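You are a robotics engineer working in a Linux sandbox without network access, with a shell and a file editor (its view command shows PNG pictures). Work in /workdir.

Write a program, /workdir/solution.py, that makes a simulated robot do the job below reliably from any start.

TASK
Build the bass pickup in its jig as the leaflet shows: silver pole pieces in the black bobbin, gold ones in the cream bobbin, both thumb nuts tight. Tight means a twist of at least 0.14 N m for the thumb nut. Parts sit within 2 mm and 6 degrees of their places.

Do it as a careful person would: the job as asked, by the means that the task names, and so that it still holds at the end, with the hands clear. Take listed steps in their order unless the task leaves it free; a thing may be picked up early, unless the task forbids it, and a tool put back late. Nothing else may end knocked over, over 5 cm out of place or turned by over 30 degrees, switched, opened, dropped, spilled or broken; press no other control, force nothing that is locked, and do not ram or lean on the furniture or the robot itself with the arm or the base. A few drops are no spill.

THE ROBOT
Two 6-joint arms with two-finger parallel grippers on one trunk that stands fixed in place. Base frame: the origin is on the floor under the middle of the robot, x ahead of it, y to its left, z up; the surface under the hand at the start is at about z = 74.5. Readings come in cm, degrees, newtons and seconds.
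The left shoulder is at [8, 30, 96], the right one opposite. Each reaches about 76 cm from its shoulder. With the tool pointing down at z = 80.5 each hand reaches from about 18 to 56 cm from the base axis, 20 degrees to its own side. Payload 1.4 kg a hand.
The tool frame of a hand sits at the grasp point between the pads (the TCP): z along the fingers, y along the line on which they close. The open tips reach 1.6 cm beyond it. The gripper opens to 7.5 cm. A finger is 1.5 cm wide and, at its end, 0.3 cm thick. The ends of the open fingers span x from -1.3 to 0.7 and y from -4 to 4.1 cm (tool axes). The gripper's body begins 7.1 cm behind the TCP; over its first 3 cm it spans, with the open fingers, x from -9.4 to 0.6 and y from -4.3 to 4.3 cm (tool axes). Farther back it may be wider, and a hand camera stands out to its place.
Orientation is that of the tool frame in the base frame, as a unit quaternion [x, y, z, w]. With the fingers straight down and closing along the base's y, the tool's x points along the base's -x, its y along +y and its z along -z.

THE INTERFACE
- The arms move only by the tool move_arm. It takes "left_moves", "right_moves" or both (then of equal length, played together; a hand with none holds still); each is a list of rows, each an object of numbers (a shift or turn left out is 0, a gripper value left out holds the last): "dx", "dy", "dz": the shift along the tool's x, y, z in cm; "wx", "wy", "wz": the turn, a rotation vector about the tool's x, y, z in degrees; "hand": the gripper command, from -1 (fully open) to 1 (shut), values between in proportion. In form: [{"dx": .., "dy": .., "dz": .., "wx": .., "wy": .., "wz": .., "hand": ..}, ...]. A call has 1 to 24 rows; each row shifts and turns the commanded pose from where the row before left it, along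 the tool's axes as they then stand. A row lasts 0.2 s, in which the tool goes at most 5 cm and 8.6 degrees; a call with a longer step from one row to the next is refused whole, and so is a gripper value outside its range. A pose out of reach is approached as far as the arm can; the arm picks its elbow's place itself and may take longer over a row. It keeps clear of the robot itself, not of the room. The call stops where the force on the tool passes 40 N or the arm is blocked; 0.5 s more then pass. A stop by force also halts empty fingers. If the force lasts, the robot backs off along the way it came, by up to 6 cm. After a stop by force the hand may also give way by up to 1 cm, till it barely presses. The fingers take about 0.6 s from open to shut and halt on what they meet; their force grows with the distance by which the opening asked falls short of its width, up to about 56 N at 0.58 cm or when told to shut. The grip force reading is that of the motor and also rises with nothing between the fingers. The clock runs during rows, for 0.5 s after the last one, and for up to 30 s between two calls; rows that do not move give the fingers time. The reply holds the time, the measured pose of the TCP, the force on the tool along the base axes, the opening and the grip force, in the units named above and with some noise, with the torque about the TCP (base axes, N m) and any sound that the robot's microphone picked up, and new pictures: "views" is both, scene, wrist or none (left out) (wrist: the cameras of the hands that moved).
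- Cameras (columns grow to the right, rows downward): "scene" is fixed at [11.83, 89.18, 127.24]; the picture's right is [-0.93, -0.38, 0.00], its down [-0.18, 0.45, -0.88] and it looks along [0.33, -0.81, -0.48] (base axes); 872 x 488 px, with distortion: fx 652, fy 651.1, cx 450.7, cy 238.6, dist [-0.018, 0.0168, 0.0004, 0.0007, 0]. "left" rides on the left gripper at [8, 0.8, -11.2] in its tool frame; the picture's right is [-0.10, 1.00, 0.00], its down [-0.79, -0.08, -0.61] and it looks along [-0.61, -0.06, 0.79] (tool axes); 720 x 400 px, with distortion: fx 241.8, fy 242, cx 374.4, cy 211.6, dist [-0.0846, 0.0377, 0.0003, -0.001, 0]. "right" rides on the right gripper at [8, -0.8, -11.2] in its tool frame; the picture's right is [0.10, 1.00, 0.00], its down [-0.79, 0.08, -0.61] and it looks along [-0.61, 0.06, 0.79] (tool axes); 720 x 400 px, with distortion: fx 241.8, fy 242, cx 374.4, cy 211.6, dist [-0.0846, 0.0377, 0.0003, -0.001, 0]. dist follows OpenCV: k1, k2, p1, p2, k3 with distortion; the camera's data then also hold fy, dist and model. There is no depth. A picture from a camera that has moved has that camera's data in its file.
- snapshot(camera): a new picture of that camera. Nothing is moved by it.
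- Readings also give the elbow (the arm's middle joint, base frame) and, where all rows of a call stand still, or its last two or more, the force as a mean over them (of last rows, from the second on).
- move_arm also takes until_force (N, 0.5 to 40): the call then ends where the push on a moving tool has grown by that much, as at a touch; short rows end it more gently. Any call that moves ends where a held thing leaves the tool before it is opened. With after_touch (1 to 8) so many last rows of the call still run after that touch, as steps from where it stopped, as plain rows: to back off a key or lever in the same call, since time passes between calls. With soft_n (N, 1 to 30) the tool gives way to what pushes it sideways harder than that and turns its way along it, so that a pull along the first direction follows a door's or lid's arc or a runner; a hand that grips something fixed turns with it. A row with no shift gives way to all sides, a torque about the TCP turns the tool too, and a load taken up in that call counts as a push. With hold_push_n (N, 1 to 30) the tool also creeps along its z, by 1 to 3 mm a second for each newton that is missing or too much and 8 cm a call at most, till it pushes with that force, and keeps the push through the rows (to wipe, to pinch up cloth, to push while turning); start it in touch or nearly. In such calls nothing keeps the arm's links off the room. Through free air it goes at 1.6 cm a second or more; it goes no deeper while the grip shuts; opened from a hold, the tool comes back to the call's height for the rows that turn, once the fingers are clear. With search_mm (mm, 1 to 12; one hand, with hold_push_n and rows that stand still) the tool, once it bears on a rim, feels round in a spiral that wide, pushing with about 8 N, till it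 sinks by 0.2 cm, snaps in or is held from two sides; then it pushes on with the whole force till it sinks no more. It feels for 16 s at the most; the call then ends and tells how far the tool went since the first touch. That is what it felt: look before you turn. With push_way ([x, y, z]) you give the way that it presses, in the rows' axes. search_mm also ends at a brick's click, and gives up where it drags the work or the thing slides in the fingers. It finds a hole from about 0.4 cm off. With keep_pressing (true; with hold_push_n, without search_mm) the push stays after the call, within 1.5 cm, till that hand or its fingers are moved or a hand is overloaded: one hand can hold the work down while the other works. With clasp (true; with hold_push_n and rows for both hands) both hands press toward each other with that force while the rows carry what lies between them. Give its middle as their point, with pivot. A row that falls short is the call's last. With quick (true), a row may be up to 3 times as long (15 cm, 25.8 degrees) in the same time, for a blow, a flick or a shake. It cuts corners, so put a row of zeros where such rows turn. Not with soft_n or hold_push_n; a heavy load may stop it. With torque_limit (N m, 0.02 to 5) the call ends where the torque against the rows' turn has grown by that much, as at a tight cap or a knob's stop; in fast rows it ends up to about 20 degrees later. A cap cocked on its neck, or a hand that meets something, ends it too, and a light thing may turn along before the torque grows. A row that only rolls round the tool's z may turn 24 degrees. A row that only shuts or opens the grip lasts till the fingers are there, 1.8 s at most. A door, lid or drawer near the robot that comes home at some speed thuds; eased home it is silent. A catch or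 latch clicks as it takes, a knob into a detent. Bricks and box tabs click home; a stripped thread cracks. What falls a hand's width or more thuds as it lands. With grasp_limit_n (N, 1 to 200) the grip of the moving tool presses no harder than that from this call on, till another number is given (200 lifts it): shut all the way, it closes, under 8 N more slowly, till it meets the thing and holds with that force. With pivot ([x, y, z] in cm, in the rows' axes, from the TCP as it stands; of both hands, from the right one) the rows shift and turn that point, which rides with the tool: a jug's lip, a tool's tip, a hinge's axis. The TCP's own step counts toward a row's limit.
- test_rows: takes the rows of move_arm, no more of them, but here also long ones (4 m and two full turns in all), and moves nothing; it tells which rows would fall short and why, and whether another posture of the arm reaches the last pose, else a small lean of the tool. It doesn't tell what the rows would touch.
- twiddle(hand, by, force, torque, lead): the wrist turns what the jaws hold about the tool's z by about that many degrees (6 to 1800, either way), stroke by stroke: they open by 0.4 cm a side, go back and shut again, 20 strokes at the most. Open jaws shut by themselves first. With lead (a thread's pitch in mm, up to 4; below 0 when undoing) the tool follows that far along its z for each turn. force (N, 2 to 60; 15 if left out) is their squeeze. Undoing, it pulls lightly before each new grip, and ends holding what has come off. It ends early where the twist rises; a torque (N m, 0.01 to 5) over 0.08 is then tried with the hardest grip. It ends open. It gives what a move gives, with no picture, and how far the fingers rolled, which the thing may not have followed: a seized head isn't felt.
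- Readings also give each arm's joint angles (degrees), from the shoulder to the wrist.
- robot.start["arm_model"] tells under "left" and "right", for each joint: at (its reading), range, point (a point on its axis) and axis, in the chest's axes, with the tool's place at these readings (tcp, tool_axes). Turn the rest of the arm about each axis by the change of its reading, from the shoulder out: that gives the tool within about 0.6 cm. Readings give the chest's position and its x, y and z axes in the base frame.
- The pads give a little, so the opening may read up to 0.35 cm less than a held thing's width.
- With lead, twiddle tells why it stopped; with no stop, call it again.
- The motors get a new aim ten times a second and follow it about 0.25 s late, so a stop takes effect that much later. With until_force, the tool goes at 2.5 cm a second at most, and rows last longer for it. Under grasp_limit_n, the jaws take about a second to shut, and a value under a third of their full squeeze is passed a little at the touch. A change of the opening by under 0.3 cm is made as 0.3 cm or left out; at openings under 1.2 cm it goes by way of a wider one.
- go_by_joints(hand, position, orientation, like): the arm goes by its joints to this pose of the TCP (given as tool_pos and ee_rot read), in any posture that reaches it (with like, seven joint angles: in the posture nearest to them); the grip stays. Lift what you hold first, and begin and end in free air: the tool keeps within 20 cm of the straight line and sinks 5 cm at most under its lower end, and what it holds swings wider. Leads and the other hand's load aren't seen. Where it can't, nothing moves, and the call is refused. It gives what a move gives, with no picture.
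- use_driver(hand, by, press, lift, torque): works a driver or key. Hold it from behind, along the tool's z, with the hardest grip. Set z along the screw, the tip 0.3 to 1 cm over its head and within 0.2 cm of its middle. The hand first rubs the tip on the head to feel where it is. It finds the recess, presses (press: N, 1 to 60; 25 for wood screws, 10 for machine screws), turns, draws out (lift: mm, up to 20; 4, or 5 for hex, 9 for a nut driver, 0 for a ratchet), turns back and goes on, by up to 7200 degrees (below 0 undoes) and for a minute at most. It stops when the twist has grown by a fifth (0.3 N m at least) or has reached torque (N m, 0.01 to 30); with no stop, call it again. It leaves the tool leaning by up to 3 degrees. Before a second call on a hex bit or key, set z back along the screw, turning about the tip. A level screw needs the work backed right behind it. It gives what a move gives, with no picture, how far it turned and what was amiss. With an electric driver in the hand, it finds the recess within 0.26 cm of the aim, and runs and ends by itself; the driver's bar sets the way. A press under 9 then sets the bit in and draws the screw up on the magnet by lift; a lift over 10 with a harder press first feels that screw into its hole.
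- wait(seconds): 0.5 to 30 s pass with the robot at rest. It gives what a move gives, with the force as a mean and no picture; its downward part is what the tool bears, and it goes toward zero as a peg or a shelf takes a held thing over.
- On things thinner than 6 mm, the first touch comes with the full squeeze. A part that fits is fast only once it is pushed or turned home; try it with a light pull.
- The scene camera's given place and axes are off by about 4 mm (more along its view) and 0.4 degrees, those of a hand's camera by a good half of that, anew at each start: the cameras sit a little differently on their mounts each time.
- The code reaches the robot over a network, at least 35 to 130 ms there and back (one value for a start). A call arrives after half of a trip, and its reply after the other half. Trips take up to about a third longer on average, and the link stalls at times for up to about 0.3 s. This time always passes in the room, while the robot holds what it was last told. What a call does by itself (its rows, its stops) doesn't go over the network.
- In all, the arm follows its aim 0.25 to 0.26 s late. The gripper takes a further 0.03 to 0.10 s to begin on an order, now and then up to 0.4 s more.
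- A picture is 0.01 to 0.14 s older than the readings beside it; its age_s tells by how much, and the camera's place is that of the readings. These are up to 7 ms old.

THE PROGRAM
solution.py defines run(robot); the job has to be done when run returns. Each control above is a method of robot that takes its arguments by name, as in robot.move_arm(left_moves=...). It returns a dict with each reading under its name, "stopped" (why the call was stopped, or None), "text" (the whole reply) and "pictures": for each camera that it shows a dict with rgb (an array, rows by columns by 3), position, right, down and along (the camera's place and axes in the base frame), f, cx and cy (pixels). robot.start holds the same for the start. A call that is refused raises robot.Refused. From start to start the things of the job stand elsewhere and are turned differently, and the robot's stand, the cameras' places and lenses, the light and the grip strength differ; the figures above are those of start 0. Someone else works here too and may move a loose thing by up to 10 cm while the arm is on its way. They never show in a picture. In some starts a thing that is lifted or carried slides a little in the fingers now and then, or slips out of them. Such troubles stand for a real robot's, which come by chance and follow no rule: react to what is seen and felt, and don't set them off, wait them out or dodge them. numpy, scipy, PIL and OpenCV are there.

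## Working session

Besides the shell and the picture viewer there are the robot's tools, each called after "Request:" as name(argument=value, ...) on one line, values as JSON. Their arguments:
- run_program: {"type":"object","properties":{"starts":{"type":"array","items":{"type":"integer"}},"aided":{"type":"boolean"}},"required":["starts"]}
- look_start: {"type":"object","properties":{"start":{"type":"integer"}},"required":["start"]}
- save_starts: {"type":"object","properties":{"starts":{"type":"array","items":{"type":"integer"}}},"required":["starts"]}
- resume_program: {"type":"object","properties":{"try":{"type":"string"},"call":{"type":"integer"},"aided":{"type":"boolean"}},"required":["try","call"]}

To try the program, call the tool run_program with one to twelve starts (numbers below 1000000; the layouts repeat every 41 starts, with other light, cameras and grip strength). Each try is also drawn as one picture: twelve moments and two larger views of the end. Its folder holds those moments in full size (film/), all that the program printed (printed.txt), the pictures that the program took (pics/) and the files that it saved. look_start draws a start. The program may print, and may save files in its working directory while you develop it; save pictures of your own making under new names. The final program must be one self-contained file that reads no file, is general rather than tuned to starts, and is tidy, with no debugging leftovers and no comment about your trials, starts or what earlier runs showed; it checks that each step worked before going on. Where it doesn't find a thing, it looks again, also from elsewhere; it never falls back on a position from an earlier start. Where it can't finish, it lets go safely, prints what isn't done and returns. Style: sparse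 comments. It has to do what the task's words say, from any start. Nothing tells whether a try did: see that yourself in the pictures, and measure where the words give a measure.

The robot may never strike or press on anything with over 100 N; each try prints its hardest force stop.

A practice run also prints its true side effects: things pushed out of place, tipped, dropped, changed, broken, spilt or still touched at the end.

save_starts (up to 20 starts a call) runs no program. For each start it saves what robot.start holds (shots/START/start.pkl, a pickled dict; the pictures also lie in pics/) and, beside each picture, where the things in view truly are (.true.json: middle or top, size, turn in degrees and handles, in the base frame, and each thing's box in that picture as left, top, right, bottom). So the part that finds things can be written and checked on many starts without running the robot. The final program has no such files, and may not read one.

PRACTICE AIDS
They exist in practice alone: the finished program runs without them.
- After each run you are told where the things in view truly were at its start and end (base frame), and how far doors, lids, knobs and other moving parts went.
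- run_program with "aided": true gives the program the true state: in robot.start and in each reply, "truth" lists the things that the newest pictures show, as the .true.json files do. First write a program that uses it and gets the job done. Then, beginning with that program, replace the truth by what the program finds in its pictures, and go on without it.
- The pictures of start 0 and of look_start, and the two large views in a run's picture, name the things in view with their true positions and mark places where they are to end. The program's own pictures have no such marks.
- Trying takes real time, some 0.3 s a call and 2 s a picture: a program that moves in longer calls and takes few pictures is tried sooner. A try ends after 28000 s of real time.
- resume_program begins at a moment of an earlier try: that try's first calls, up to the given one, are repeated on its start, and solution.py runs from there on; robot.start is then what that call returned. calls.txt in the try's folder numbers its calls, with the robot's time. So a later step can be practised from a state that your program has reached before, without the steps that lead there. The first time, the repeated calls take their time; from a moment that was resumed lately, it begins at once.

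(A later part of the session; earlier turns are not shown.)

Request:
run_program(starts=[1024,1025,1026,1027,1028,1029,1030,1031,1032,1033,1034,1035], aided=false)

```text
start 1024: the program ran to its end; ended at 1424 s after 943 calls; force stops 0; side effects: none; picture: runs/081_start1024/film.png
truly, at the start (base frame, cm): wound bobbin middle [33.7, 25.4, 75.7], turned -167.0 degrees; pole piece middle [37.9, 12.3, 76.5], turned -40.0 degrees; pole piece middle [39.5, -7.9, 76.5], turned 48.0 degrees; pole piece middle [27.1, 15.3, 75.6], turned 10.0 degrees; pole piece middle [41.0, 23.6, 76.5], turned -84.0 degrees; wound bobbin middle [64.2, 22.1, 75.8], turned 110.0 degrees; pole piece middle [36.9, -21.4, 76.5], turned -121.0 degrees; pole piece middle [39.3, -18.9, 76.5], turned 74.0 degrees; pole piece middle [36.2, -12.3, 76.5], turned -60.0 degrees; pole piece middle [32.3, 42.7, 75.6], turned 6.0 degrees; bass pickup cover middle [60.5, -0.2, 76.4], turned 104.0 degrees; thumb nut middle [32.6, 0.6, 75.5], turned 63.0 degrees; thumb nut middle [46.2, -25.1, 76.5], turned 179.0 degrees; pickup baseplate middle [49.5, 5.0, 78.2], turned -90.0 degrees; pickup kit board middle [49.5, 5.0, 76.1], turned -90.0 degrees; yellow band t-shirt middle [51.2, 55.8, 78.0], its own corners (two of the hem, then the upper outer ends) [[55.4, 58.4, 74.6], [51.5, 54.7, 74.6], [39.9, 58.5, 74.6], [48.2, 59.4, 74.6]], the middle of its top edge [48.0, 57.9, 80.3], 16% lying open
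truly, at the end (base frame, cm): wound bobbin middle [48.3, 5.0, 78.3], turned 89.0 degrees; pole piece middle [48.3, 4.0, 78.8], turned 33.0 degrees; pole piece middle [48.4, 7.8, 78.8], turned 5.0 degrees; pole piece middle [48.3, 2.1, 78.8], turned -85.0 degrees; pole piece middle [48.3, 5.9, 78.8], turned 113.0 degrees; wound bobbin middle [50.7, 4.9, 78.3], turned 89.0 degrees; pole piece middle [50.7, 4.0, 78.8], turned -122.0 degrees; pole piece middle [50.6, 2.1, 78.8], turned 108.0 degrees; pole piece middle [50.7, 7.8, 78.8], turned -34.0 degrees; pole piece middle [50.7, 5.9, 78.8], turned -11.0 degrees; bass pickup cover middle [49.5, 5.0, 78.7], turned 89.0 degrees; thumb nut middle [49.4, -1.1, 79.5], turned -81.0 degrees; thumb nut middle [49.6, 11.1, 79.5], turned 49.0 degrees; yellow band t-shirt middle [51.2, 55.8, 78.0], its own corners (two of the hem, then the upper outer ends) [[55.4, 58.4, 74.6], [51.5, 54.7, 74.6], [39.9, 58.5, 74.6], [48.2, 59.4, 74.6]], the middle of its top edge [48.0, 57.9, 80.3], 16% lying open
truly, parts that move: piano eighth octave c key slides from 0 (shut) to 10 (open) mm: -0 at the start, -0 to -0 on the way, -0 at the end
Trying again: the bobbin was missed by the fingers
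The pickup is built and both thumb nuts are tight.

start 1025: the program ran to its end; ended at 1465 s after 961 calls; force stops 0; side effects: none; picture: runs/081_start1025/film.png
truly, at the start (base frame, cm): wound bobbin middle [38.6, 30.0, 76.0], turned 79.0 degrees; pole piece middle [47.1, 21.5, 76.5], turned -180.0 degrees; pole piece middle [35.7, -21.8, 75.6], turned 71.0 degrees; pole piece middle [48.8, 47.9, 75.6], turned 6.0 degrees; pole piece middle [37.8, 20.1, 76.5], turned 158.0 degrees; wound bobbin middle [57.3, 14.7, 76.0], turned 99.0 degrees; pole piece middle [28.6, -11.8, 75.6], turned -88.0 degrees; pole piece middle [30.2, 2.8, 75.6], turned -21.0 degrees; pole piece middle [42.8, 3.8, 76.5], turned 109.0 degrees; pole piece middle [29.2, 14.9, 75.6], turned -11.0 degrees; bass pickup cover middle [60.7, -8.7, 76.4], turned -115.0 degrees; thumb nut middle [48.6, -15.4, 76.4], turned -23.0 degrees; thumb nut middle [46.4, -0.1, 76.5], turned 63.0 degrees; pickup baseplate middle [49.5, 10.0, 78.2], turned -90.0 degrees; pickup kit board middle [49.5, 10.0, 76.1], turned -90.0 degrees; yellow band t-shirt middle [51.2, 60.8, 78.0], its own corners (two of the hem, then the upper outer ends) [[55.4, 63.4, 74.6], [51.5, 59.7, 74.6], [39.9, 63.5, 74.6], [48.2, 64.4, 74.6]], the middle of its top edge [48.1, 62.9, 80.3], 16% lying open
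truly, at the end (base frame, cm): wound bobbin middle [48.3, 10.0, 78.3], turned 89.0 degrees; pole piece middle [48.3, 12.9, 78.8], turned 119.0 degrees; pole piece middle [48.2, 7.2, 78.8], turned -56.0 degrees; pole piece middle [48.3, 11.0, 78.8], turned -124.0 degrees; pole piece middle [48.2, 9.1, 78.8], turned -79.0 degrees; wound bobbin middle [50.6, 10.0, 78.3], turned 89.0 degrees; pole piece middle [50.6, 10.9, 78.8], turned -37.0 degrees; pole piece middle [50.6, 9.1, 78.8], turned 54.0 degrees; pole piece middle [50.6, 7.2, 78.8], turned 101.0 degrees; pole piece middle [50.7, 12.9, 78.8], turned 113.0 degrees; bass pickup cover middle [49.5, 10.1, 78.7], turned -90.0 degrees; thumb nut middle [49.4, 3.9, 79.5], turned -32.0 degrees; thumb nut middle [49.5, 16.1, 79.5], turned 131.0 degrees; yellow band t-shirt middle [51.2, 60.8, 78.0], its own corners (two of the hem, then the upper outer ends) [[55.4, 63.4, 74.6], [51.5, 59.7, 74.6], [39.9, 63.5, 74.6], [48.2, 64.4, 74.6]], the middle of its top edge [48.1, 62.9, 80.3], 16% lying open
truly, parts that move: piano eighth octave c key slides from 0 (shut) to 10 (open) mm: -0 at the start, -0 to -0 on the way, -0 at the end
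The pickup is built and both thumb nuts are tight.

start 1026: the program ran to its end; ended at 682 s after 444 calls; force stops 0; side effects: none; picture: runs/081_start1026/film.png
truly, at the start (base frame, cm): wound bobbin middle [59.9, -2.1, 75.6], turned 50.0 degrees; pole piece middle [59.0, -28.6, 76.5], turned -74.0 degrees; pole piece middle [32.2, -31.1, 75.0], turned -140.0 degrees; pole piece middle [69.9, -6.4, 75.6], turned 68.0 degrees; pole piece middle [59.5, -11.2, 76.5], turned -99.0 degrees; wound bobbin middle [57.5, -40.0, 76.0], turned 93.0 degrees; pole piece middle [36.5, -33.4, 76.5], turned -150.0 degrees; pole piece middle [18.1, -32.4, 75.6], turned 107.0 degrees; pole piece middle [24.9, -31.0, 75.6], turned 69.0 degrees; pole piece middle [47.4, -25.6, 76.5], turned -22.0 degrees; bass pickup cover middle [46.5, -55.6, 76.4], turned 27.0 degrees; thumb nut middle [37.3, -46.5, 76.9], turned -135.0 degrees; thumb nut middle [40.9, -24.7, 76.5], turned 84.0 degrees; pickup baseplate middle [49.1, -35.0, 78.2], turned -135.0 degrees; pickup kit board middle [49.1, -35.0, 76.1], turned -135.0 degrees
truly, at the end (base frame, cm): wound bobbin middle [48.3, -34.2, 78.3], turned 45.0 degrees; pole piece middle [59.0, -28.6, 76.5], turned -74.0 degrees; pole piece middle [32.2, -31.1, 75.0], turned -140.0 degrees; pole piece middle [69.9, -6.4, 75.6], turned 68.0 degrees; pole piece middle [59.5, -11.2, 76.5], turned -99.0 degrees; wound bobbin middle [49.9, -35.9, 78.3], turned 45.0 degrees; pole piece middle [50.6, -35.2, 78.8], turned -146.0 degrees; pole piece middle [18.1, -32.4, 75.6], turned 107.0 degrees; pole piece middle [49.2, -36.6, 78.8], turned 162.0 degrees; pole piece middle [47.9, -37.9, 78.8], turned -74.0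 degrees; bass pickup cover middle [46.5, -55.7, 76.4], turned 27.0 degrees; thumb nut middle [37.3, -46.5, 76.9], turned -135.0 degrees; thumb nut middle [41.1, -24.7, 76.5], turned -6.0 degrees; pickup baseplate middle [49.1, -35.0, 78.2], turned -135.0 degrees; pickup kit board middle [49.1, -35.0, 76.1], turned -135.0 degrees
truly, parts that move: piano eighth octave c key slides from 0 (shut) to 10 (open) mm: -0 at the start, -0 to -0 on the way, -0 at the end; piano seventh octave a key slides from 0 (shut) to 10 (open) mm: -0 at the start, -0 to -0 on the way, -0 at the end; piano seventh octave b key slides from 0 (shut) to 10 (open) mm: -0 at the start, -0 to -0 on the way, -0 at the end
Trying again: the arm fell short
Trying again: the arm fell short
Trying again: the arm fell short
Trying again: the arm fell short
Trying again: the arm fell short
Trying again: the arm fell short
Trying again: the arm fell short
Trying again: the arm fell short
Trying again: the arm fell short
Trying again: the arm fell short
Trying again: the arm fell short
Trying again: the arm fell short
Trying again: the arm fell short
Trying again: the arm fell short
Not done: gold pole 4, silver pole 1, silver pole 2, silver pole 3, silver pole 4, cover, thumb nut 1, thumb nut 2

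start 1027: the program ran to its end; ended at 1517 s after 1078 calls; force stops 0; side effects: none; picture: runs/081_start1027/film.png
truly, at the start (base frame, cm): wound bobbin middle [55.7, 19.0, 76.0], turned -97.0 degrees; pole piece middle [35.0, 9.7, 75.6], turned 120.0 degrees; pole piece middle [49.4, -6.3, 76.5], turned 97.0 degrees; pole piece middle [43.4, 19.8, 76.5], turned 109.0 degrees; pole piece middle [53.1, 34.0, 75.6], turned -61.0 degrees; wound bobbin middle [63.6, 9.0, 76.0], turned -177.0 degrees; pole piece middle [47.8, -32.2, 75.0], turned 179.0 degrees; pole piece middle [41.2, -20.0, 76.5], turned -74.0 degrees; pole piece middle [42.8, -17.6, 76.5], turned -13.0 degrees; pole piece middle [44.3, 28.5, 76.5], turned -124.0 degrees; bass pickup cover middle [64.4, -14.8, 76.4], turned 75.0 degrees; thumb nut middle [45.2, 0.9, 76.5], turned -107.0 degrees; thumb nut middle [54.4, -30.3, 76.5], turned -131.0 degrees; pickup baseplate middle [54.5, 0.0, 78.2], turned -90.0 degrees; pickup kit board middle [54.5, 0.0, 76.1], turned -90.0 degrees
truly, at the end (base frame, cm): wound bobbin middle [53.3, -0.1, 78.3], turned -91.0 degrees; pole piece middle [53.4, 2.8, 78.8], turned -146.0 degrees; pole piece middle [53.4, 0.9, 78.8], turned 36.0 degrees; pole piece middle [53.3, -2.9, 78.8], turned -147.0 degrees; pole piece middle [53.3, -1.0, 78.8], turned -69.0 degrees; pole piece middle [55.7, -1.0, 78.8], turned -90.0 degrees; pole piece middle [55.6, -2.9, 78.8], turned 159.0 degrees; pole piece middle [55.7, 2.8, 78.8], turned -24.0 degrees; pole piece middle [55.7, 0.9, 78.8], turned -145.0 degrees; bass pickup cover middle [54.5, 0.0, 78.7], turned 90.0 degrees; thumb nut middle [54.4, -6.2, 79.5], turned -178.0 degrees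; thumb nut middle [54.6, 6.0, 79.5], turned -177.0 degrees; yellow band t-shirt middle [56.2, 50.8, 78.0], its own corners (two of the hem, then the upper outer ends) [[60.4, 53.4, 74.6], [56.5, 49.7, 74.6], [44.9, 53.5, 74.6], [53.2, 54.4, 74.6]], the middle of its top edge [53.0, 52.9, 80.3], 16% lying open
truly, parts that move: piano seventh octave b key slides from 0 (shut) to 10 (open) mm: -0 at the start, -0 to -0 on the way, -0 at the end; piano eighth octave c key slides from 0 (shut) to 10 (open) mm: -0 at the start, -0 to -0 on the way, -0 at the end
Trying again: the pole is of the other colour
Trying again: stopped in row 3 (right hand): the held thing left the tool; the commanded pose is now the measured one
The pickup is built and both thumb nuts are tight.

start 1028: the program ran to its end; ended at 1487 s after 1025 calls; force stops 0; side effects: none; picture: runs/081_start1028/film.png
truly, at the start (base frame, cm): wound bobbin middle [63.4, -22.4, 76.0], turned -142.0 degrees; pole piece middle [55.7, -9.6, 76.5], turned 68.0 degrees; pole piece middle [21.4, -49.9, 76.5], turned 126.0 degrees; pole piece middle [49.6, -26.2, 76.5], turned -174.0 degrees; pole piece middle [50.8, -15.9, 76.5], turned -164.0 degrees; wound bobbin middle [61.4, -38.5, 76.0], turned 57.0 degrees; pole piece middle [25.2, -46.2, 76.5], turned -125.0 degrees; pole piece middle [27.5, -41.4, 76.5], turned -77.0 degrees; pole piece middle [29.9, -35.4, 76.5], turned -93.0 degrees; pole piece middle [58.3, -10.5, 76.5], turned -69.0 degrees; bass pickup cover middle [49.7, -47.9, 76.4], turned 51.0 degrees; thumb nut middle [39.5, -28.5, 76.4], turned -3.0 degrees; thumb nut middle [41.0, -40.8, 76.4], turned -50.0 degrees; pickup baseplate middle [49.1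, -35.0, 78.2], turned -135.0 degrees; pickup kit board middle [49.1, -35.0, 76.1], turned -135.0 degrees
truly, at the end (base frame, cm): wound bobbin middle [48.3, -34.2, 78.3], turned -136.0 degrees; pole piece middle [50.4, -32.3, 78.8], turned -92.0 degrees; pole piece middle [46.2, -36.2, 78.8], turned -6.0 degrees; pole piece middle [49.0, -33.6, 78.8], turned -111.0 degrees; pole piece middle [47.6, -34.9, 78.8], turned -87.0 degrees; wound bobbin middle [49.9, -36.0, 78.3], turned 44.0 degrees; pole piece middle [47.9, -38.0, 78.8], turned 64.0 degrees; pole piece middle [49.2, -36.6, 78.8], turned 61.0 degrees; pole piece middle [52.0, -34.0, 78.8], turned -57.0 degrees; bass pickup cover middle [49.2, -35.1, 78.7], turned -136.0 degrees; thumb nut middle [44.7, -39.3, 79.5], turned 98.0 degrees; thumb nut middle [53.5, -30.8, 79.5], turned 70.0 degrees; pickup baseplate middle [49.1, -35.1, 78.2], turned -136.0 degrees; pickup kit board middle [49.1, -35.1, 76.1], turned -136.0 degrees
truly, parts that move: piano eighth octave c key slides from 0 (shut) to 10 (open) mm: -0 at the start, -0 to -0 on the way, -0 at the end; piano seventh octave a key slides from 0 (shut) to 10 (open) mm: -0 at the start, -0 to -0 on the way, -0 at the end; piano seventh octave b key slides from 0 (shut) to 10 (open) mm: -0 at the start, -0 to -0 on the way, -0 at the end
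Trying again: the bobbin is not where it was
Trying again: the pole is not where it was put
Trying again: the pole sits badly in the hand
The pickup is built and both thumb nuts are tight.

start 1029: the program ran to its end; ended at 2040 s after 1356 calls; force stops 0; side effects: none; picture: runs/081_start1029/film.png
truly, at the start (base frame, cm): wound bobbin middle [36.9, 18.5, 75.1], turned 74.0 degrees; pole piece middle [50.1, 17.6, 76.5], turned 116.0 degrees; pole piece middle [50.0, -9.8, 76.5], turned -54.0 degrees; pole piece middle [50.9, 35.0, 76.5], turned 107.0 degrees; pole piece middle [48.5, 39.3, 75.6], turned -161.0 degrees; wound bobbin middle [74.9, 14.6, 75.1], turned -91.0 degrees; pole piece middle [47.6, -25.0, 76.5], turned 12.0 degrees; pole piece middle [49.8, -19.5, 76.5], turned 112.0 degrees; pole piece middle [47.3, -11.6, 76.5], turned 25.0 degrees; pole piece middle [56.4, 15.9, 76.5], turned -161.0 degrees; bass pickup cover middle [68.4, -10.0, 76.4], turned 172.0 degrees; thumb nut middle [43.7, 4.0, 75.6], turned -26.0 degrees; thumb nut middle [57.2, -15.4, 76.5], turned -52.0 degrees; pickup baseplate middle [59.5, 5.0, 78.2], turned -90.0 degrees; pickup kit board middle [59.5, 5.0, 76.1], turned -90.0 degrees
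truly, at the end (base frame, cm): pole piece middle [58.3, 5.8, 78.8], turned -170.0 degrees; pole piece middle [58.2, 3.9, 78.8], turned -35.0 degrees; pole piece middle [58.3, 7.7, 78.8], turned 78.0 degrees; pole piece middle [58.2, 2.1, 78.8], turned 112.0 degrees; pole piece middle [60.6, 5.8, 78.8], turned -147.0 degrees; pole piece middle [60.6, 2.0, 78.8], turned 55.0 degrees; pole piece middle [60.6, 7.7, 78.8], turned 55.0 degrees; pole piece middle [60.6, 3.9, 78.8], turned -124.0 degrees; bass pickup cover middle [59.5, 4.9, 78.7], turned -91.0 degrees; thumb nut middle [59.3, -1.2, 79.5], turned 15.0 degrees; thumb nut middle [59.5, 11.0, 79.5], turned 125.0 degrees; yellow band t-shirt middle [61.2, 55.8, 78.0], its own corners (two of the hem, then the upper outer ends) [[65.4, 58.4, 74.6], [61.5, 54.7, 74.6], [49.9, 58.5, 74.6], [58.2, 59.4, 74.6]], the middle of its top edge [58.0, 57.9, 80.3], 16% lying open
truly, parts that move: piano eighth octave c key slides from 0 (shut) to 10 (open) mm: -0 at the start, -0 to -0 on the way, -0 at the end
Trying again: the bobbin cannot be reached
Trying again: the cover is not down in its place
The pickup is built and both thumb nuts are tight.

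start 1030: the program ran to its end; ended at 1564 s after 1053 calls; force stops 0; side effects: none; picture: runs/081_start1030/film.png
truly, at the start (base frame, cm): wound bobbin middle [40.6, 7.7, 76.0], turned 149.0 degrees; pole piece middle [51.7, 5.5, 76.5], turned -179.0 degrees; pole piece middle [40.1, -20.4, 75.6], turned 85.0 degrees; pole piece middle [34.8, 19.2, 75.6], turned 103.0 degrees; pole piece middle [42.1, 16.7, 76.5], turned 113.0 degrees; wound bobbin middle [64.8, 1.2, 76.0], turned 175.0 degrees; pole piece middle [41.5, -29.4, 76.5], turned -90.0 degrees; pole piece middle [43.9, -21.1, 76.5], turned -73.0 degrees; pole piece middle [42.0, -14.8, 76.5], turned -48.0 degrees; pole piece middle [42.2, 30.3, 75.6], turned 60.0 degrees; bass pickup cover middle [65.0, -20.7, 76.4], turned -119.0 degrees; thumb nut middle [38.8, -7.1, 75.6], turned -17.0 degrees; thumb nut middle [52.3, -29.9, 76.5], turned -77.0 degrees; pickup baseplate middle [54.5, -5.0, 78.2], turned -90.0 degrees; pickup kit board middle [54.5, -5.0, 76.1], turned -90.0 degrees
truly, at the end (base frame, cm): pole piece middle [53.3, -6.0, 78.8], turned -172.0 degrees; pole piece middle [53.3, -2.2, 78.8], turned 170.0 degrees; pole piece middle [53.3, -4.1, 78.8], turned 79.0 degrees; pole piece middle [53.2, -7.9, 78.8], turned -147.0 degrees; pole piece middle [55.6, -7.9, 78.8], turned 163.0 degrees; pole piece middle [55.7, -2.2, 78.8], turned 8.0 degrees; pole piece middle [55.7, -4.1, 78.8], turned 50.0 degrees; pole piece middle [55.6, -6.0, 78.8], turned 21.0 degrees; bass pickup cover middle [54.4, -5.0, 78.7], turned -91.0 degrees; thumb nut middle [54.5, 1.1, 79.5], turned 43.0 degrees; thumb nut middle [54.4, -11.1, 79.5], turned 52.0 degrees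; yellow band t-shirt middle [56.2, 45.8, 78.0], its own corners (two of the hem, then the upper outer ends) [[60.4, 48.4, 74.6], [56.5, 44.7, 74.6], [44.9, 48.5, 74.6], [53.2, 49.4, 74.6]], the middle of its top edge [53.0, 47.9, 80.3], 16% lying open
truly, parts that move: piano eighth octave c key slides from 0 (shut) to 10 (open) mm: -0 at the start, -0 to -0 on the way, -0 at the end
The pickup is built and both thumb nuts are tight.

start 1031: the program ran to its end; ended at 2113 s after 1781 calls; force stops 0; side effects: none; picture: runs/081_start1031/film.png
truly, at the start (base frame, cm): wound bobbin middle [43.8, 5.2, 75.7], turned 175.0 degrees; pole piece middle [47.0, 27.2, 76.5], turned 167.0 degrees; pole piece middle [45.2, -9.8, 75.6], turned -80.0 degrees; pole piece middle [42.5, 34.3, 75.6], turned -60.0 degrees; pole piece middle [41.4, 12.7, 75.6], turned 146.0 degrees; wound bobbin middle [71.2, 3.6, 76.0], turned -72.0 degrees; pole piece middle [49.5, -8.7, 76.5], turned 141.0 degrees; pole piece middle [48.6, -25.2, 76.5], turned -89.0 degrees; pole piece middle [45.1, -31.5, 75.6], turned -53.0 degrees; pole piece middle [47.3, 16.4, 76.5], turned -179.0 degrees; bass pickup cover middle [70.0, -20.5, 76.4], turned -3.0 degrees; thumb nut middle [56.8, -18.9, 76.5], turned 32.0 degrees; thumb nut middle [50.0, -35.5, 75.6], turned -127.0 degrees; pickup baseplate middle [59.5, 0.0, 78.2], turned -90.0 degrees; pickup kit board middle [59.5, 0.0, 76.1], turned -90.0 degrees
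truly, at the end (base frame, cm): pole piece middle [58.1, -3.0, 78.8], turned 93.0 degrees; pole piece middle [58.1, -1.1, 78.8], turned -43.0 degrees; pole piece middle [58.3, 2.7, 78.8], turned -125.0 degrees; pole piece middle [58.2, 0.8, 78.8], turned 116.0 degrees; pole piece middle [60.6, 2.7, 78.8], turned 100.0 degrees; pole piece middle [60.5, -3.0, 78.8], turned 12.0 degrees; pole piece middle [60.5, -1.2, 78.8], turned 78.0 degrees; pole piece middle [60.5, 0.8, 78.8], turned -179.0 degrees; bass pickup cover middle [59.3, -0.1, 78.7], turned -91.0 degrees; thumb nut middle [59.4, 5.9, 79.5], turned -142.0 degrees; thumb nut middle [59.2, -6.3, 79.5], turned 73.0 degrees; yellow band t-shirt middle [61.2, 50.8, 78.0], its own corners (two of the hem, then the upper outer ends) [[65.4, 53.4, 74.6], [61.5, 49.7, 74.6], [49.9, 53.5, 74.6], [58.2, 54.4, 74.6]], the middle of its top edge [58.0, 52.9, 80.3], 16% lying open
truly, parts that move: piano eighth octave c key slides from 0 (shut) to 10 (open) mm: -0 at the start, -0 to -0 on the way, -0 at the end; piano seventh octave b key slides from 0 (shut) to 10 (open) mm: -0 at the start, -0 to -0 on the way, -0 at the end; piano seventh octave a key slides from 0 (shut) to 10 (open) mm: -0 at the start, -0 to -0 on the way, -0 at the end; piano seventh octave g key slides from 0 (shut) to 10 (open) mm: -0 at the start, -0 to -0 on the way, -0 at the end; piano seventh octave g sharp key slides from 0 (shut) to 10 (open) mm: -0 at the start, -0 to -0 on the way, -0 at the end; piano seventh octave f sharp key slides from 0 (shut) to 10 (open) mm: -0 at the start, -0 to -0 on the way, -0 at the end; piano seventh octave f key slides from 0 (shut) to 10 (open) mm: -0 at the start, -0 to -0 on the way, -0 at the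 end
Trying again: the pole will not go on
Trying again: the pole will not go on
Trying again: stopped in row 3 (right hand): the held thing left the tool; the commanded pose is now the measured one
The pickup is built and both thumb nuts are tight.

start 1032: the program ran to its end; ended at 1546 s after 1095 calls; force stops 0; side effects: none; picture: runs/081_start1032/film.png
truly, at the start (base frame, cm): wound bobbin middle [42.9, 9.0, 76.0], turned -161.0 degrees; pole piece middle [46.5, 16.4, 76.5], turned 176.0 degrees; pole piece middle [44.2, -22.3, 76.5], turned -176.0 degrees; pole piece middle [44.5, 31.9, 76.5], turned -132.0 degrees; pole piece middle [52.0, 39.4, 75.6], turned 114.0 degrees; wound bobbin middle [64.4, 10.8, 76.0], turned -158.0 degrees; pole piece middle [42.6, -9.4, 76.5], turned -167.0 degrees; pole piece middle [42.0, -4.7, 76.5], turned 80.0 degrees; pole piece middle [43.5, -15.3, 76.5], turned -75.0 degrees; pole piece middle [40.0, 18.8, 75.6], turned 88.0 degrees; bass pickup cover middle [63.4, -1.4, 76.4], turned 82.0 degrees; thumb nut middle [54.2, -11.5, 76.9], turned -90.0 degrees; thumb nut middle [52.3, -21.1, 76.5], turned 82.0 degrees; pickup baseplate middle [54.5, 5.0, 78.2], turned -90.0 degrees; pickup kit board middle [54.5, 5.0, 76.1], turned -90.0 degrees
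truly, at the end (base frame, cm): wound bobbin middle [53.3, 5.0, 78.3], turned -91.0 degrees; pole piece middle [53.4, 6.0, 78.8], turned -102.0 degrees; pole piece middle [53.3, 4.1, 78.8], turned -138.0 degrees; pole piece middle [53.4, 7.9, 78.8], turned 168.0 degrees; pole piece middle [53.3, 2.2, 78.8], turned 56.0 degrees; pole piece middle [55.7, 5.9, 78.8], turned 173.0 degrees; pole piece middle [55.7, 4.1, 78.8], turned 130.0 degrees; pole piece middle [55.7, 7.9, 78.8], turned -63.0 degrees; pole piece middle [55.7, 2.1, 78.8], turned 151.0 degrees; bass pickup cover middle [54.5, 5.1, 78.7], turned 89.0 degrees; thumb nut middle [54.4, -1.1, 79.5], turned 94.0 degrees; thumb nut middle [54.6, 11.1, 79.5], turned -165.0 degrees; yellow band t-shirt middle [56.2, 55.8, 78.0], its own corners (two of the hem, then the upper outer ends) [[60.4, 58.5, 74.6], [56.4, 54.8, 74.6], [44.9, 58.5, 74.6], [53.2, 59.4, 74.6]], the middle of its top edge [53.0, 57.9, 80.3], 16% lying open
truly, parts that move: piano eighth octave c key slides from 0 (shut) to 10 (open) mm: -0 at the start, -0 to -0 on the way, -0 at the end; piano seventh octave b key slides from 0 (shut) to 10 (open) mm: -0 at the start, -0 to -0 on the way, -0 at the end; piano seventh octave a key slides from 0 (shut) to 10 (open) mm: -0 at the start, -0 to -0 on the way, -0 at the end
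Trying again: the bobbin cannot be reached
Trying again: the bobbin cannot be reached
The pickup is built and both thumb nuts are tight.

start 1033: the program ran to its end; ended at 1575 s after 1125 calls; force stops 0; side effects: none; picture: runs/081_start1033/film.png
truly, at the start (base frame, cm): wound bobbin middle [36.6, 36.3, 76.0], turned 155.0 degrees; pole piece middle [46.3, 25.4, 76.5], turned 81.0 degrees; pole piece middle [39.2, 7.7, 76.5], turned -17.0 degrees; pole piece middle [38.5, 28.6, 76.5], turned 32.0 degrees; pole piece middle [40.1, 41.4, 76.5], turned 112.0 degrees; wound bobbin middle [58.5, 16.9, 76.0], turned 75.0 degrees; pole piece middle [33.8, -3.8, 75.0], turned 92.0 degrees; pole piece middle [37.0, -5.8, 76.5], turned -1.0 degrees; pole piece middle [39.7, -4.0, 76.5], turned 123.0 degrees; pole piece middle [41.6, 26.0, 76.5], turned -90.0 degrees; bass pickup cover middle [53.5, -5.6, 76.4], turned 66.0 degrees; thumb nut middle [40.1, 17.1, 76.4], turned -177.0 degrees; thumb nut middle [48.8, -16.1, 76.0], turned -89.0 degrees; pickup baseplate middle [49.5, 15.0, 78.2], turned -90.0 degrees; pickup kit board middle [49.5, 15.0, 76.1], turned -90.0 degrees; piano eighth octave c key middle [62.6, -47.5, 72.7], slid to -0.0 (shut 0.0, open 1.0)
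truly, at the end (base frame, cm): wound bobbin middle [48.4, 14.9, 78.3], turned 89.0 degrees; pole piece middle [48.3, 15.9, 78.8], turned 68.0 degrees; pole piece middle [48.4, 17.8, 78.8], turned 168.0 degrees; pole piece middle [48.3, 14.0, 78.8], turned -83.0 degrees; pole piece middle [48.3, 12.1, 78.8], turned 13.0 degrees; wound bobbin middle [50.7, 14.9, 78.3], turned 89.0 degrees; pole piece middle [50.7, 12.0, 78.8], turned 33.0 degrees; pole piece middle [50.8, 17.7, 78.8], turned 33.0 degrees; pole piece middle [50.7, 13.9, 78.8], turned -147.0 degrees; pole piece middle [50.7, 15.9, 78.8], turned 47.0 degrees; bass pickup cover middle [49.5, 15.0, 78.7], turned 89.0 degrees; thumb nut middle [49.6, 21.0, 79.5], turned 87.0 degrees; thumb nut middle [49.4, 8.8, 79.5], turned 105.0 degrees; yellow band t-shirt middle [51.2, 65.8, 78.0], its own corners (two of the hem, then the upper outer ends) [[55.4, 68.4, 74.6], [51.5, 64.7, 74.6], [39.9, 68.5, 74.6], [48.2, 69.4, 74.6]], the middle of its top edge [48.1, 67.9, 80.3], 16% lying open; pickup baseplate middle [49.5, 14.9, 78.2], turned -91.0 degrees
truly, parts that move: piano eighth octave c key slides from 0 (shut) to 10 (open) mm: -0 at the start, -0 to -0 on the way, -0 at the end; piano seventh octave b key slides from 0 (shut) to 10 (open) mm: -0 at the start, -0 to -0 on the way, -0 at the end
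Trying again: stopped in row 18 (left hand): the held thing left the tool; the commanded pose is now the measured one
The pickup is built and both thumb nuts are tight.

start 1034: the program ran to its end; ended at 1528 s after 1053 calls; force stops 0; side effects: none; picture: runs/081_start1034/film.png
truly, at the start (base frame, cm): wound bobbin middle [50.7, 29.0, 76.0], turned -97.0 degrees; pole piece middle [33.9, 19.5, 75.6], turned -75.0 degrees; pole piece middle [40.2, -22.2, 75.0], turned 0.0 degrees; pole piece middle [37.5, 20.3, 76.5], turned -19.0 degrees; pole piece middle [49.4, 19.7, 76.5], turned 32.0 degrees; wound bobbin middle [61.3, 17.6, 76.0], turned -147.0 degrees; pole piece middle [34.9, -2.4, 75.0], turned 90.0 degrees; pole piece middle [26.8, -11.0, 75.6], turned 53.0 degrees; pole piece middle [38.5, -3.7, 76.5], turned 117.0 degrees; pole piece middle [36.2, 38.3, 76.5], turned -165.0 degrees; bass pickup cover middle [61.7, -3.3, 76.4], turned -102.0 degrees; thumb nut middle [38.5, 10.4, 76.5], turned 20.0 degrees; thumb nut middle [46.7, -1.7, 76.5], turned 17.0 degrees; pickup baseplate middle [49.5, 10.0, 78.2], turned -90.0 degrees; pickup kit board middle [49.5, 10.0, 76.1], turned -90.0 degrees; yellow band t-shirt middle [51.2, 60.8, 78.0], its own corners (two of the hem, then the upper outer ends) [[55.4, 63.4, 74.6], [51.5, 59.7, 74.6], [39.9, 63.5, 74.6], [48.2, 64.4, 74.6]], the middle of its top edge [48.1, 62.9, 80.3], 16% lying open
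truly, at the end (base frame, cm): wound bobbin middle [48.3, 10.0, 78.3], turned -91.0 degrees; pole piece middle [48.3, 10.9, 78.8], turned 168.0 degrees; pole piece middle [48.3, 7.1, 78.8], turned 146.0 degrees; pole piece middle [48.3, 9.0, 78.8], turned -104.0 degrees; pole piece middle [48.4, 12.8, 78.8], turned -170.0 degrees; wound bobbin middle [50.7, 10.0, 78.3], turned -91.0 degrees; pole piece middle [50.7, 9.0, 78.8], turned -110.0 degrees; pole piece middle [50.7, 10.9, 78.8], turned 101.0 degrees; pole piece middle [50.8, 12.8, 78.8], turned 146.0 degrees; pole piece middle [50.6, 7.1, 78.8], turned -170.0 degrees; bass pickup cover middle [49.5, 10.0, 78.7], turned -91.0 degrees; thumb nut middle [49.4, 3.9, 79.5], turned 91.0 degrees; thumb nut middle [49.6, 16.1, 79.5], turned 59.0 degrees; yellow band t-shirt middle [51.2, 60.8, 78.0], its own corners (two of the hem, then the upper outer ends) [[55.4, 63.4, 74.6], [51.5, 59.7, 74.6], [39.9, 63.5, 74.6], [48.2, 64.4, 74.6]], the middle of its top edge [48.1, 62.9, 80.3], 16% lying open
truly, parts that move: piano eighth octave c key slides from 0 (shut) to 10 (open) mm: -0 at the start, -0 to -0 on the way, -0 at the end; piano seventh octave b key slides from 0 (shut) to 10 (open) mm: -0 at the start, -0 to -0 on the way, -0 at the end
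The pickup is built and both thumb nuts are tight.

start 1035: the program ran to its end; ended at 1535 s after 1012 calls; force stops 0; side effects: none; picture: runs/081_start1035/film.png
truly, at the start (base frame, cm): wound bobbin middle [63.4, -15.3, 76.0], turned -142.0 degrees; pole piece middle [40.0, -11.9, 75.6], turned 40.0 degrees; pole piece middle [38.7, -30.8, 75.9], turned -50.0 degrees; pole piece middle [53.8, -6.0, 76.5], turned 156.0 degrees; pole piece middle [68.9, 0.0, 75.6], turned 122.0 degrees; wound bobbin middle [63.9, -30.9, 76.0], turned -83.0 degrees; pole piece middle [36.0, -26.4, 76.5], turned -3.0 degrees; pole piece middle [38.9, -28.3, 76.5], turned 108.0 degrees; pole piece middle [23.7, -22.2, 75.6], turned 176.0 degrees; pole piece middle [68.9, 4.1, 75.6], turned -130.0 degrees; bass pickup cover middle [40.3, -47.4, 76.4], turned -140.0 degrees; thumb nut middle [30.3, -44.5, 76.5], turned 173.0 degrees; thumb nut middle [34.7, -19.9, 75.6], turned -147.0 degrees; pickup baseplate middle [49.1, -27.9, 78.2], turned -135.0 degrees; pickup kit board middle [49.1, -27.9, 76.1], turned -135.0 degrees; pickup leaflet middle [69.3, -48.9, 87.8], turned -135.0 degrees
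truly, at the end (base frame, cm): wound bobbin middle [48.4, -27.1, 78.3], turned -136.0 degrees; pole piece middle [47.7, -27.7, 78.8], turned 31.0 degrees; pole piece middle [49.1, -26.4, 78.8], turned 67.0 degrees; pole piece middle [50.4, -25.1, 78.8], turned 123.0 degrees; pole piece middle [46.3, -29.0, 78.8], turned 55.0 degrees; wound bobbin middle [50.0, -28.8, 78.3], turned -136.0 degrees; pole piece middle [50.7, -28.1, 78.8], turned -21.0 degrees; pole piece middle [49.4, -29.4, 78.8], turned 156.0 degrees; pole piece middle [52.0, -26.8, 78.8], turned 170.0 degrees; pole piece middle [48.0, -30.8, 78.8], turned -26.0 degrees; bass pickup cover middle [49.2, -27.9, 78.7], turned -135.0 degrees; thumb nut middle [53.5, -23.7, 79.5], turned 87.0 degrees; thumb nut middle [44.8, -32.2, 79.5], turned 156.0 degrees; pickup baseplate middle [49.2, -27.9, 78.2], turned -136.0 degrees; pickup kit board middle [49.1, -27.9, 76.1], turned -135.0 degrees
truly, parts that move: piano eighth octave c key slides from 0 (shut) to 10 (open) mm: -0 at the start, -0 to -0 on the way, -0 at the end; piano seventh octave a key slides from 0 (shut) to 10 (open) mm: -0 at the start, -0 to -0 on the way, -0 at the end; piano seventh octave b key slides from 0 (shut) to 10 (open) mm: -0 at the start, -0 to -0 on the way, -0 at the end
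On the way to a viewpoint: the arm fell short
The pickup is built and both thumb nuts are tight.
```

```bash
cd /workdir/runs/081_start1026; ls; ls pics | tail -5; sed -n 385,445p calls.txt | cut -c1-260
```

```text
calls.txt
film
film.png
pics
printed.txt
solution.py
481_right.png
483_right.json
483_right.png
485_right.json
485_right.png
385 578.2 s snapshot
386 581.9 s move_arm
387 582.0 s snapshot
388 583.2 s move_arm
389 583.3 s snapshot
390 586.3 s move_arm
391 586.4 s snapshot
392 591.2 s move_arm
393 592.0 s go_by_joints
394 597.0 s move_arm
395 597.0 s snapshot
396 600.7 s move_arm
397 600.8 s snapshot
398 602.0 s move_arm
399 602.1 s snapshot
400 605.1 s move_arm
401 605.2 s snapshot
402 610.0 s move_arm
403 610.8 s go_by_joints
404 613.8 s move_arm
405 613.9 s snapshot
406 617.5 s move_arm
407 617.6 s snapshot
408 618.9 s move_arm
409 618.9 s snapshot
410 622.2 s move_arm
411 622.2 s snapshot
412 626.8 s move_arm
413 627.6 s go_by_joints
414 630.4 s move_arm
415 630.5 s snapshot
416 634.1 s move_arm
417 634.2 s snapshot
418 635.5 s move_arm
419 635.5 s snapshot
420 638.5 s move_arm
421 638.6 s snapshot
422 643.3 s move_arm
423 644.0 s go_by_joints
424 646.9 s move_arm
425 647.0 s snapshot
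426 650.6 s move_arm
427 650.7 s snapshot
428 651.9 s move_arm
429 652.0 s snapshot
430 655.2 s move_arm
431 655.3 s snapshot
432 660.0 s move_arm
433 660.8 s go_by_joints
434 663.6 s move_arm
435 663.7 s snapshot
436 667.3 s move_arm
437 667.4 s snapshot
438 668.8 s move_arm
439 668.9 s snapshot
440 672.1 s move_arm
441 672.2 s snapshot
442 677.0 s move_arm
443 677.8 s go_by_joints
444 681.8 s move_arm
```

View /workdir/runs/081_start1026/film.png

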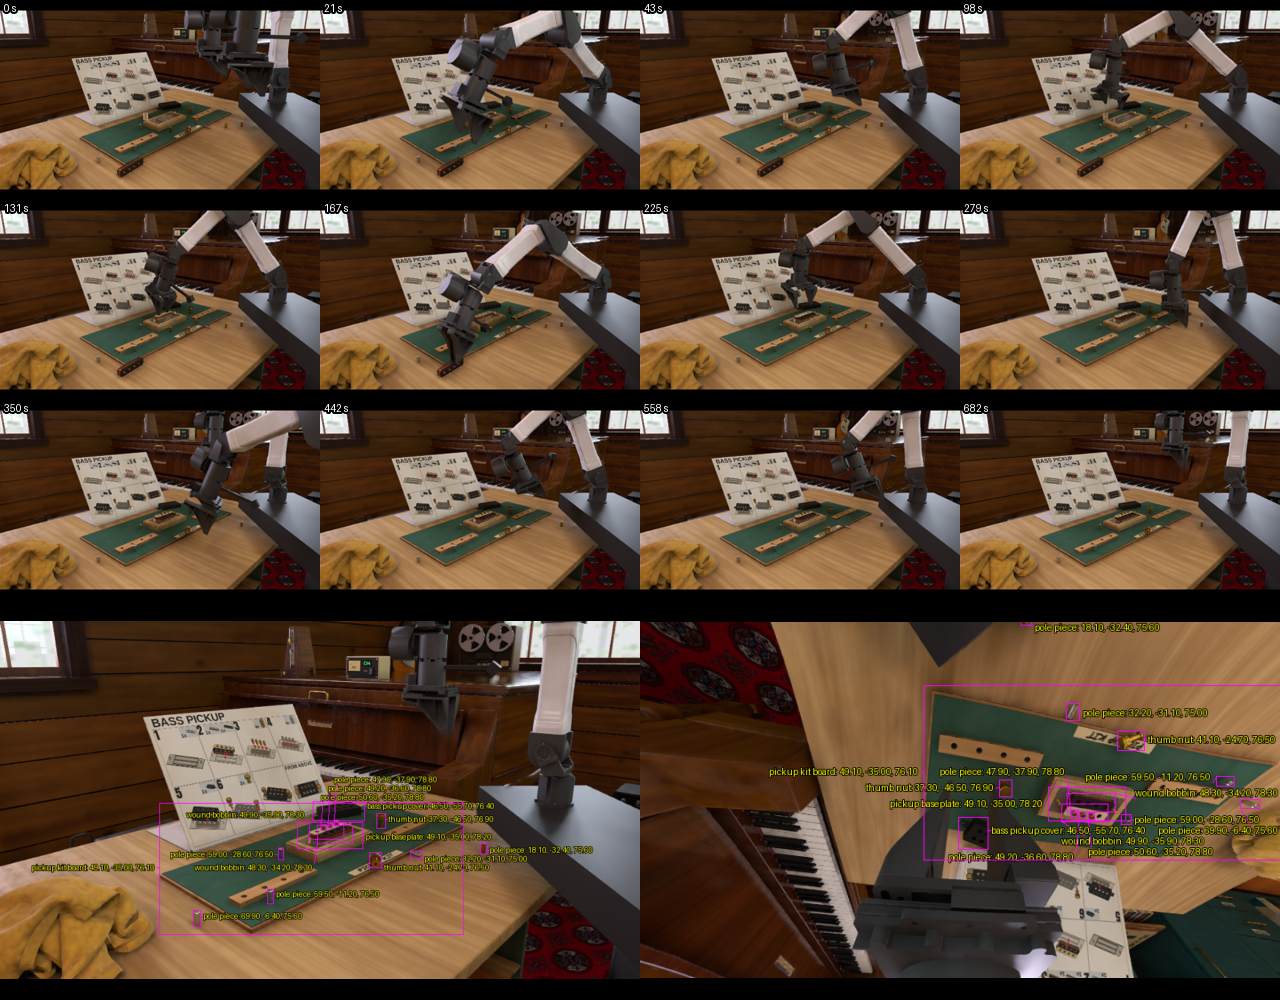

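```bash
cd /workdir; cat src/xp.py; ./go 'import job; job.ATTEMPTS=3; job.QUICK=1; play(begin(robot),6)'
```

```text
import sys,pickle,time,os,traceback
from dbg import *
from job import *
class Wrap:
    """practice wrapper: counts calls, keeps the newest truth"""
    def __init__(s,robot,calls=0,B=None):
        s.robot=robot; s.start=robot.start; s.calls=calls; s.truth=robot.start.get('truth') or []; s.Refused=robot.Refused; s.B=B; s.time=0; s.pics=0
        s.out=sys.stdout; sys.stdout=open('log.txt','w',buffering=1); s.note_truth()
        for name in ('move_arm','snapshot','go_by_joints','twiddle','wait','test_rows'):
            def wrap(f,name=name):
                def g(**kw):
                    r=f(**kw); s.calls+=1; s.last=r; s.time=r.get('time_s',s.time); s.pics+=name=='snapshot'
                    if r.get('truth'): s.truth=r['truth']; s.note_truth()
                    if r.get('stopped'): print('!! stopped',r['stopped'],s.calls)
                    if 'sound' in r.get('text',''): print('!! ',[l for l in r['text'].split('\n') if 'sound' in l],s.calls)
                    return r
                return g
            setattr(s,name,wrap(getattr(robot,name)))
    def note_truth(s):
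        if s.B is None and any(t['name']=='pickup kit board' for t in s.truth): s.B=true_board(s.truth)
    def error(s,shape,T):
        c=[(move(inv(s.B),t['centre'])-T[:3,3],t['tilt'],(t['yaw']-rotvec(s.B[:3,:3])[2])%180-90) for t in s.truth if SH.get(t['name']) is shape] if s.B is not None else []
        if not c: return '#%d'%s.calls
        d,tilt,yaw=min(c,key=lambda c:np.linalg.norm(c[0])); return 'TRUE%s t%d y%.0f #%d'%(d,tilt,yaw,s.calls)
    def nut(s,T):
        c=[(move(inv(s.B),t['centre']),t['yaw']) for t in s.truth if t['name']=='thumb nut'] if s.B is not None else []
        return min(c,key=lambda c:np.linalg.norm(c[0]-T[:3,3])) if c else None
    def plate(s):
        if s.B is None: return
        return [(move(inv(s.B),t['centre']),t['yaw']) for t in s.truth if t['name']=='pickup baseplate']
def save(job,name):
    x=job.robot; room=job.room; job.room=None
    for o in (job,*job.arms.values()): o.robot=None
    for a in job.arms.values(): a.reply={k:v for k,v in a.reply.items() if k!='pictures'}
    pickle.dump((job,x.calls,x.B,[p.shape.name for p in job.parts]),open(name+'.state','wb'))
    for o in (job,*job.arms.values()): o.robot=x
    job.room=room
def play(j,stop=99):
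    try:
        for name,*step in j.steps_left()[:stop]:
            print('>>>',name)
            ok=j.attempt(*step); n=sum(p.fitted for p in j.parts)
            print('<<<',name,ok,'call',j.robot.calls,'t %.0f'%j.robot.time,'cpu %.0f'%time.process_time(),time.strftime('%H:%M'))
            if not ok: break
            save(j,'s%02d'%n)
        else:
            if stop==99:
                print('DONE')
        if stop==99: j.clear_hands()
    except Exception: traceback.print_exc(file=sys.stdout)
    sys.stdout=j.robot.out; print('fitted',sum(p.fitted for p in j.parts),'failures',sum(p.failures for p in j.parts),'calls',j.robot.calls)
def begin(robot):
    keep_views(); w=Wrap(robot); j=Job(w,locate_board(w)); j.take_stock(j.survey()); save(j,'s00'); return j
def restore(robot,f):
    job,calls,B,names=pickle.load(open(f,'rb')); x=Wrap(robot,calls,B) if robot else None
    for o in (job,*job.arms.values()): o.robot=x
    for p,n in zip(job.parts,names): p.shape={s.name:s for s in (POLE,NUT,BOBBIN,COVER)}[n]
    job.__dict__.setdefault('pushed',[]); [p.__dict__.setdefault('rests',[]) for p in job.parts]; job.shade=0; [setattr(a,'shoulder',move(inv(job.board),(6.,30*SIDE[h],0))[:2]) for h,a in job.arms.items()]; job.room=Room(job.board); job.map_room()
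    return job
def keep_views():
    old=Arm.look
    def look(s,picture=None):
        v=old(s,picture); v.truth=s.robot.truth; v.hand=s.hand; v.q=s.q; dumpv([v],'v%04d.view'%s.robot.calls); return v
    Arm.look=look
def dumpv(views,f):
    imgs=[v.img for v in views]
    for v in views: v.img=None
    pickle.dump(views,open(f,'wb'))
    for v,i in zip(views,imgs): v.img=i
def loadv(f):
    V=pickle.load(open(f,'rb'))
    for v in (V if isinstance(V,list) else [V]): v.img=cv2.GaussianBlur(v.rgb.astype(np.float32),(0,0),.6)
    return V

def probe(j):
    for part in [p for p in j.parts if p.shape is NUT]:
        arm,stroke=j.strokes(part)[0]; j.use(arm.hand); j.exit=np.eye(4); k=len(stroke)*2//3; T=stroke[k]
        j.travel(arm,raised(T,3.0),opening=3.1); arm.look(); arm.line(raised(T,1)); arm.look(); arm.line(T)
        c=frame(None,part.pose[:3,3]); at=lambda a:c@frame(rot([0,0,a]))@inv(c)@T
        arm.line(at(3)); free=arm.reply[arm.hand+'_wrist_torque'][2]; arm.grip(0,200); out=[]; y0=j.robot.nut(T)[1]
        for a in (4,5,6,7,8,9,10,12,15):
            arm.follow([arm.joints_for(at(a))],free=False); out.append('%.2f/%.0f'%(arm.reply[arm.hand+'_wrist_torque'][2],j.robot.nut(T)[1]-y0))
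        print('probe',arm.hand,'free',free,*out); arm.grip(3.1); j.withdraw(arm)

def leg(j,part,goal):
    for _ in range(5):
        try:
            if j.held: j.set_down()
            for _ in range(2):
                if not part.sharp: j.look_for(part)
            cost,*grasp,target=j.route(part,goal)
            if cost>9 and j.ease(part,False): continue
            if np.isinf(cost): return print('no way')
            j.pick(part,*grasp); j.lower(j.carry(target,1.5)); return
        except Trouble as t: print('leg trouble',t); part.failures+=1
def upset(j,part,slants):
    """puts a part down the wrong way, then rights it"""
    goal=frame(None,(0,0,4.1)); j.righting=lambda p:(GRASPS[p.shape.name],slants) if not len(Job.righting(j,p)[1]) else Job.righting(j,p)
    leg(j,part,goal); del j.righting
    for k in range(3):
        for _ in range(2):
            if not part.sharp: j.look_for(part)
        print('>>> now',part.shape.name,part.pose[:3,3],part.pose[:3,2],j.robot.error(part.shape,part.pose))
        if not len(j.righting(part)[1]): break
        leg(j,part,goal)
def flips(j):
    for part,R in ((j.parts[3],rot([0,152,0])),):
        try: upset(j,part,SPINS[::2]@frame(R))
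        except Exception: traceback.print_exc(file=sys.stdout)
    j.clear_hands(); sys.stdout=j.robot.out

def dropping(j,steps,lo=0.15):
    """lets the part go on its way, once in each of these steps"""
    rng=np.random.default_rng(int(abs(j.parts[1].pose[0,3])*1000)); left=set(steps); old=Rig.travel
    def travel(s,arm,goal,load=None,opening=None):
        n=sum(p.fitted for p in s.parts)
        if load is None or n not in left: return old(s,arm,goal,load,opening)
        left.discard(n); follow=arm.follow
        def short(path,**kw):
            k=max(int(len(path)*rng.uniform(lo,1)),1); r=follow(path[:k+1],free=False,openings={k-1:arm.width+.6}); arm.look()
            print('DROP',s.held.shape.name,'row',k,'of',len(path),(arm.pose@s.in_hand)[:3,3],s.robot.error(s.held.shape,arm.pose@s.in_hand)); return 'dropped'
        arm.follow=short
        try: old(s,arm,goal,load,opening)
        finally: del arm.follow
    Rig.travel=travel
    return j

def later(j,shape=None,at=None):
    """the state is older than the moment resumed"""
    keep_views()
    for a in j.arms.values(): a.take(j.robot.start); a.sync(); a.look()
    j.busy=set(HANDS); j.jig_known=False
    if shape:
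        p=[p for p in j.parts if p.shape is shape and not p.fitted][0]; p.pose=frame(None,at); p.sharp=False
    j.map_room(); return j

Part.handled=False
```

Request:
run_program(starts=[1026], aided=true)

```text
start 1026: the program ran to its end; ended at 483 s after 328 calls; force stops 0; side effects: none; picture: runs/082_start1026/film.png
truly, at the start (base frame, cm): wound bobbin middle [59.9, -2.1, 75.6], turned 50.0 degrees; pole piece middle [59.0, -28.6, 76.5], turned -74.0 degrees; pole piece middle [32.2, -31.1, 75.0], turned -140.0 degrees; pole piece middle [69.9, -6.4, 75.6], turned 68.0 degrees; pole piece middle [59.5, -11.2, 76.5], turned -99.0 degrees; wound bobbin middle [57.5, -40.0, 76.0], turned 93.0 degrees; pole piece middle [36.5, -33.4, 76.5], turned -150.0 degrees; pole piece middle [18.1, -32.4, 75.6], turned 107.0 degrees; pole piece middle [24.9, -31.0, 75.6], turned 69.0 degrees; pole piece middle [47.4, -25.6, 76.5], turned -22.0 degrees; bass pickup cover middle [46.5, -55.6, 76.4], turned 27.0 degrees; thumb nut middle [37.3, -46.5, 76.9], turned -135.0 degrees; thumb nut middle [40.9, -24.7, 76.5], turned 84.0 degrees; pickup baseplate middle [49.1, -35.0, 78.2], turned -135.0 degrees; pickup kit board middle [49.1, -35.0, 76.1], turned -135.0 degrees
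truly, at the end (base frame, cm): wound bobbin middle [48.3, -34.2, 78.3], turned 45.0 degrees; pole piece middle [59.0, -28.6, 76.5], turned -74.0 degrees; pole piece middle [32.2, -31.1, 75.0], turned -140.0 degrees; pole piece middle [69.9, -6.4, 75.6], turned 68.0 degrees; pole piece middle [59.5, -11.2, 76.5], turned -99.0 degrees; wound bobbin middle [49.9, -35.9, 78.3], turned 45.0 degrees; pole piece middle [50.6, -35.2, 78.8], turned -152.0 degrees; pole piece middle [18.1, -32.4, 75.6], turned 107.0 degrees; pole piece middle [49.2, -36.5, 78.8], turned 162.0 degrees; pole piece middle [47.9, -37.9, 78.8], turned -35.0 degrees; bass pickup cover middle [46.5, -55.7, 76.4], turned 27.0 degrees; thumb nut middle [37.3, -46.5, 76.9], turned -135.0 degrees; thumb nut middle [41.1, -24.7, 76.5], turned -6.0 degrees; pickup baseplate middle [49.1, -35.0, 78.2], turned -135.0 degrees; pickup kit board middle [49.1, -35.0, 76.1], turned -135.0 degrees
truly, parts that move: piano eighth octave c key slides from 0 (shut) to 10 (open) mm: -0 at the start, -0 to -0 on the way, -0 at the end; piano seventh octave a key slides from 0 (shut) to 10 (open) mm: -0 at the start, -0 to -0 on the way, -0 at the end; piano seventh octave b key slides from 0 (shut) to 10 (open) mm: -0 at the start, -0 to -0 on the way, -0 at the end
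fitted 5 failures 3 calls 328
```

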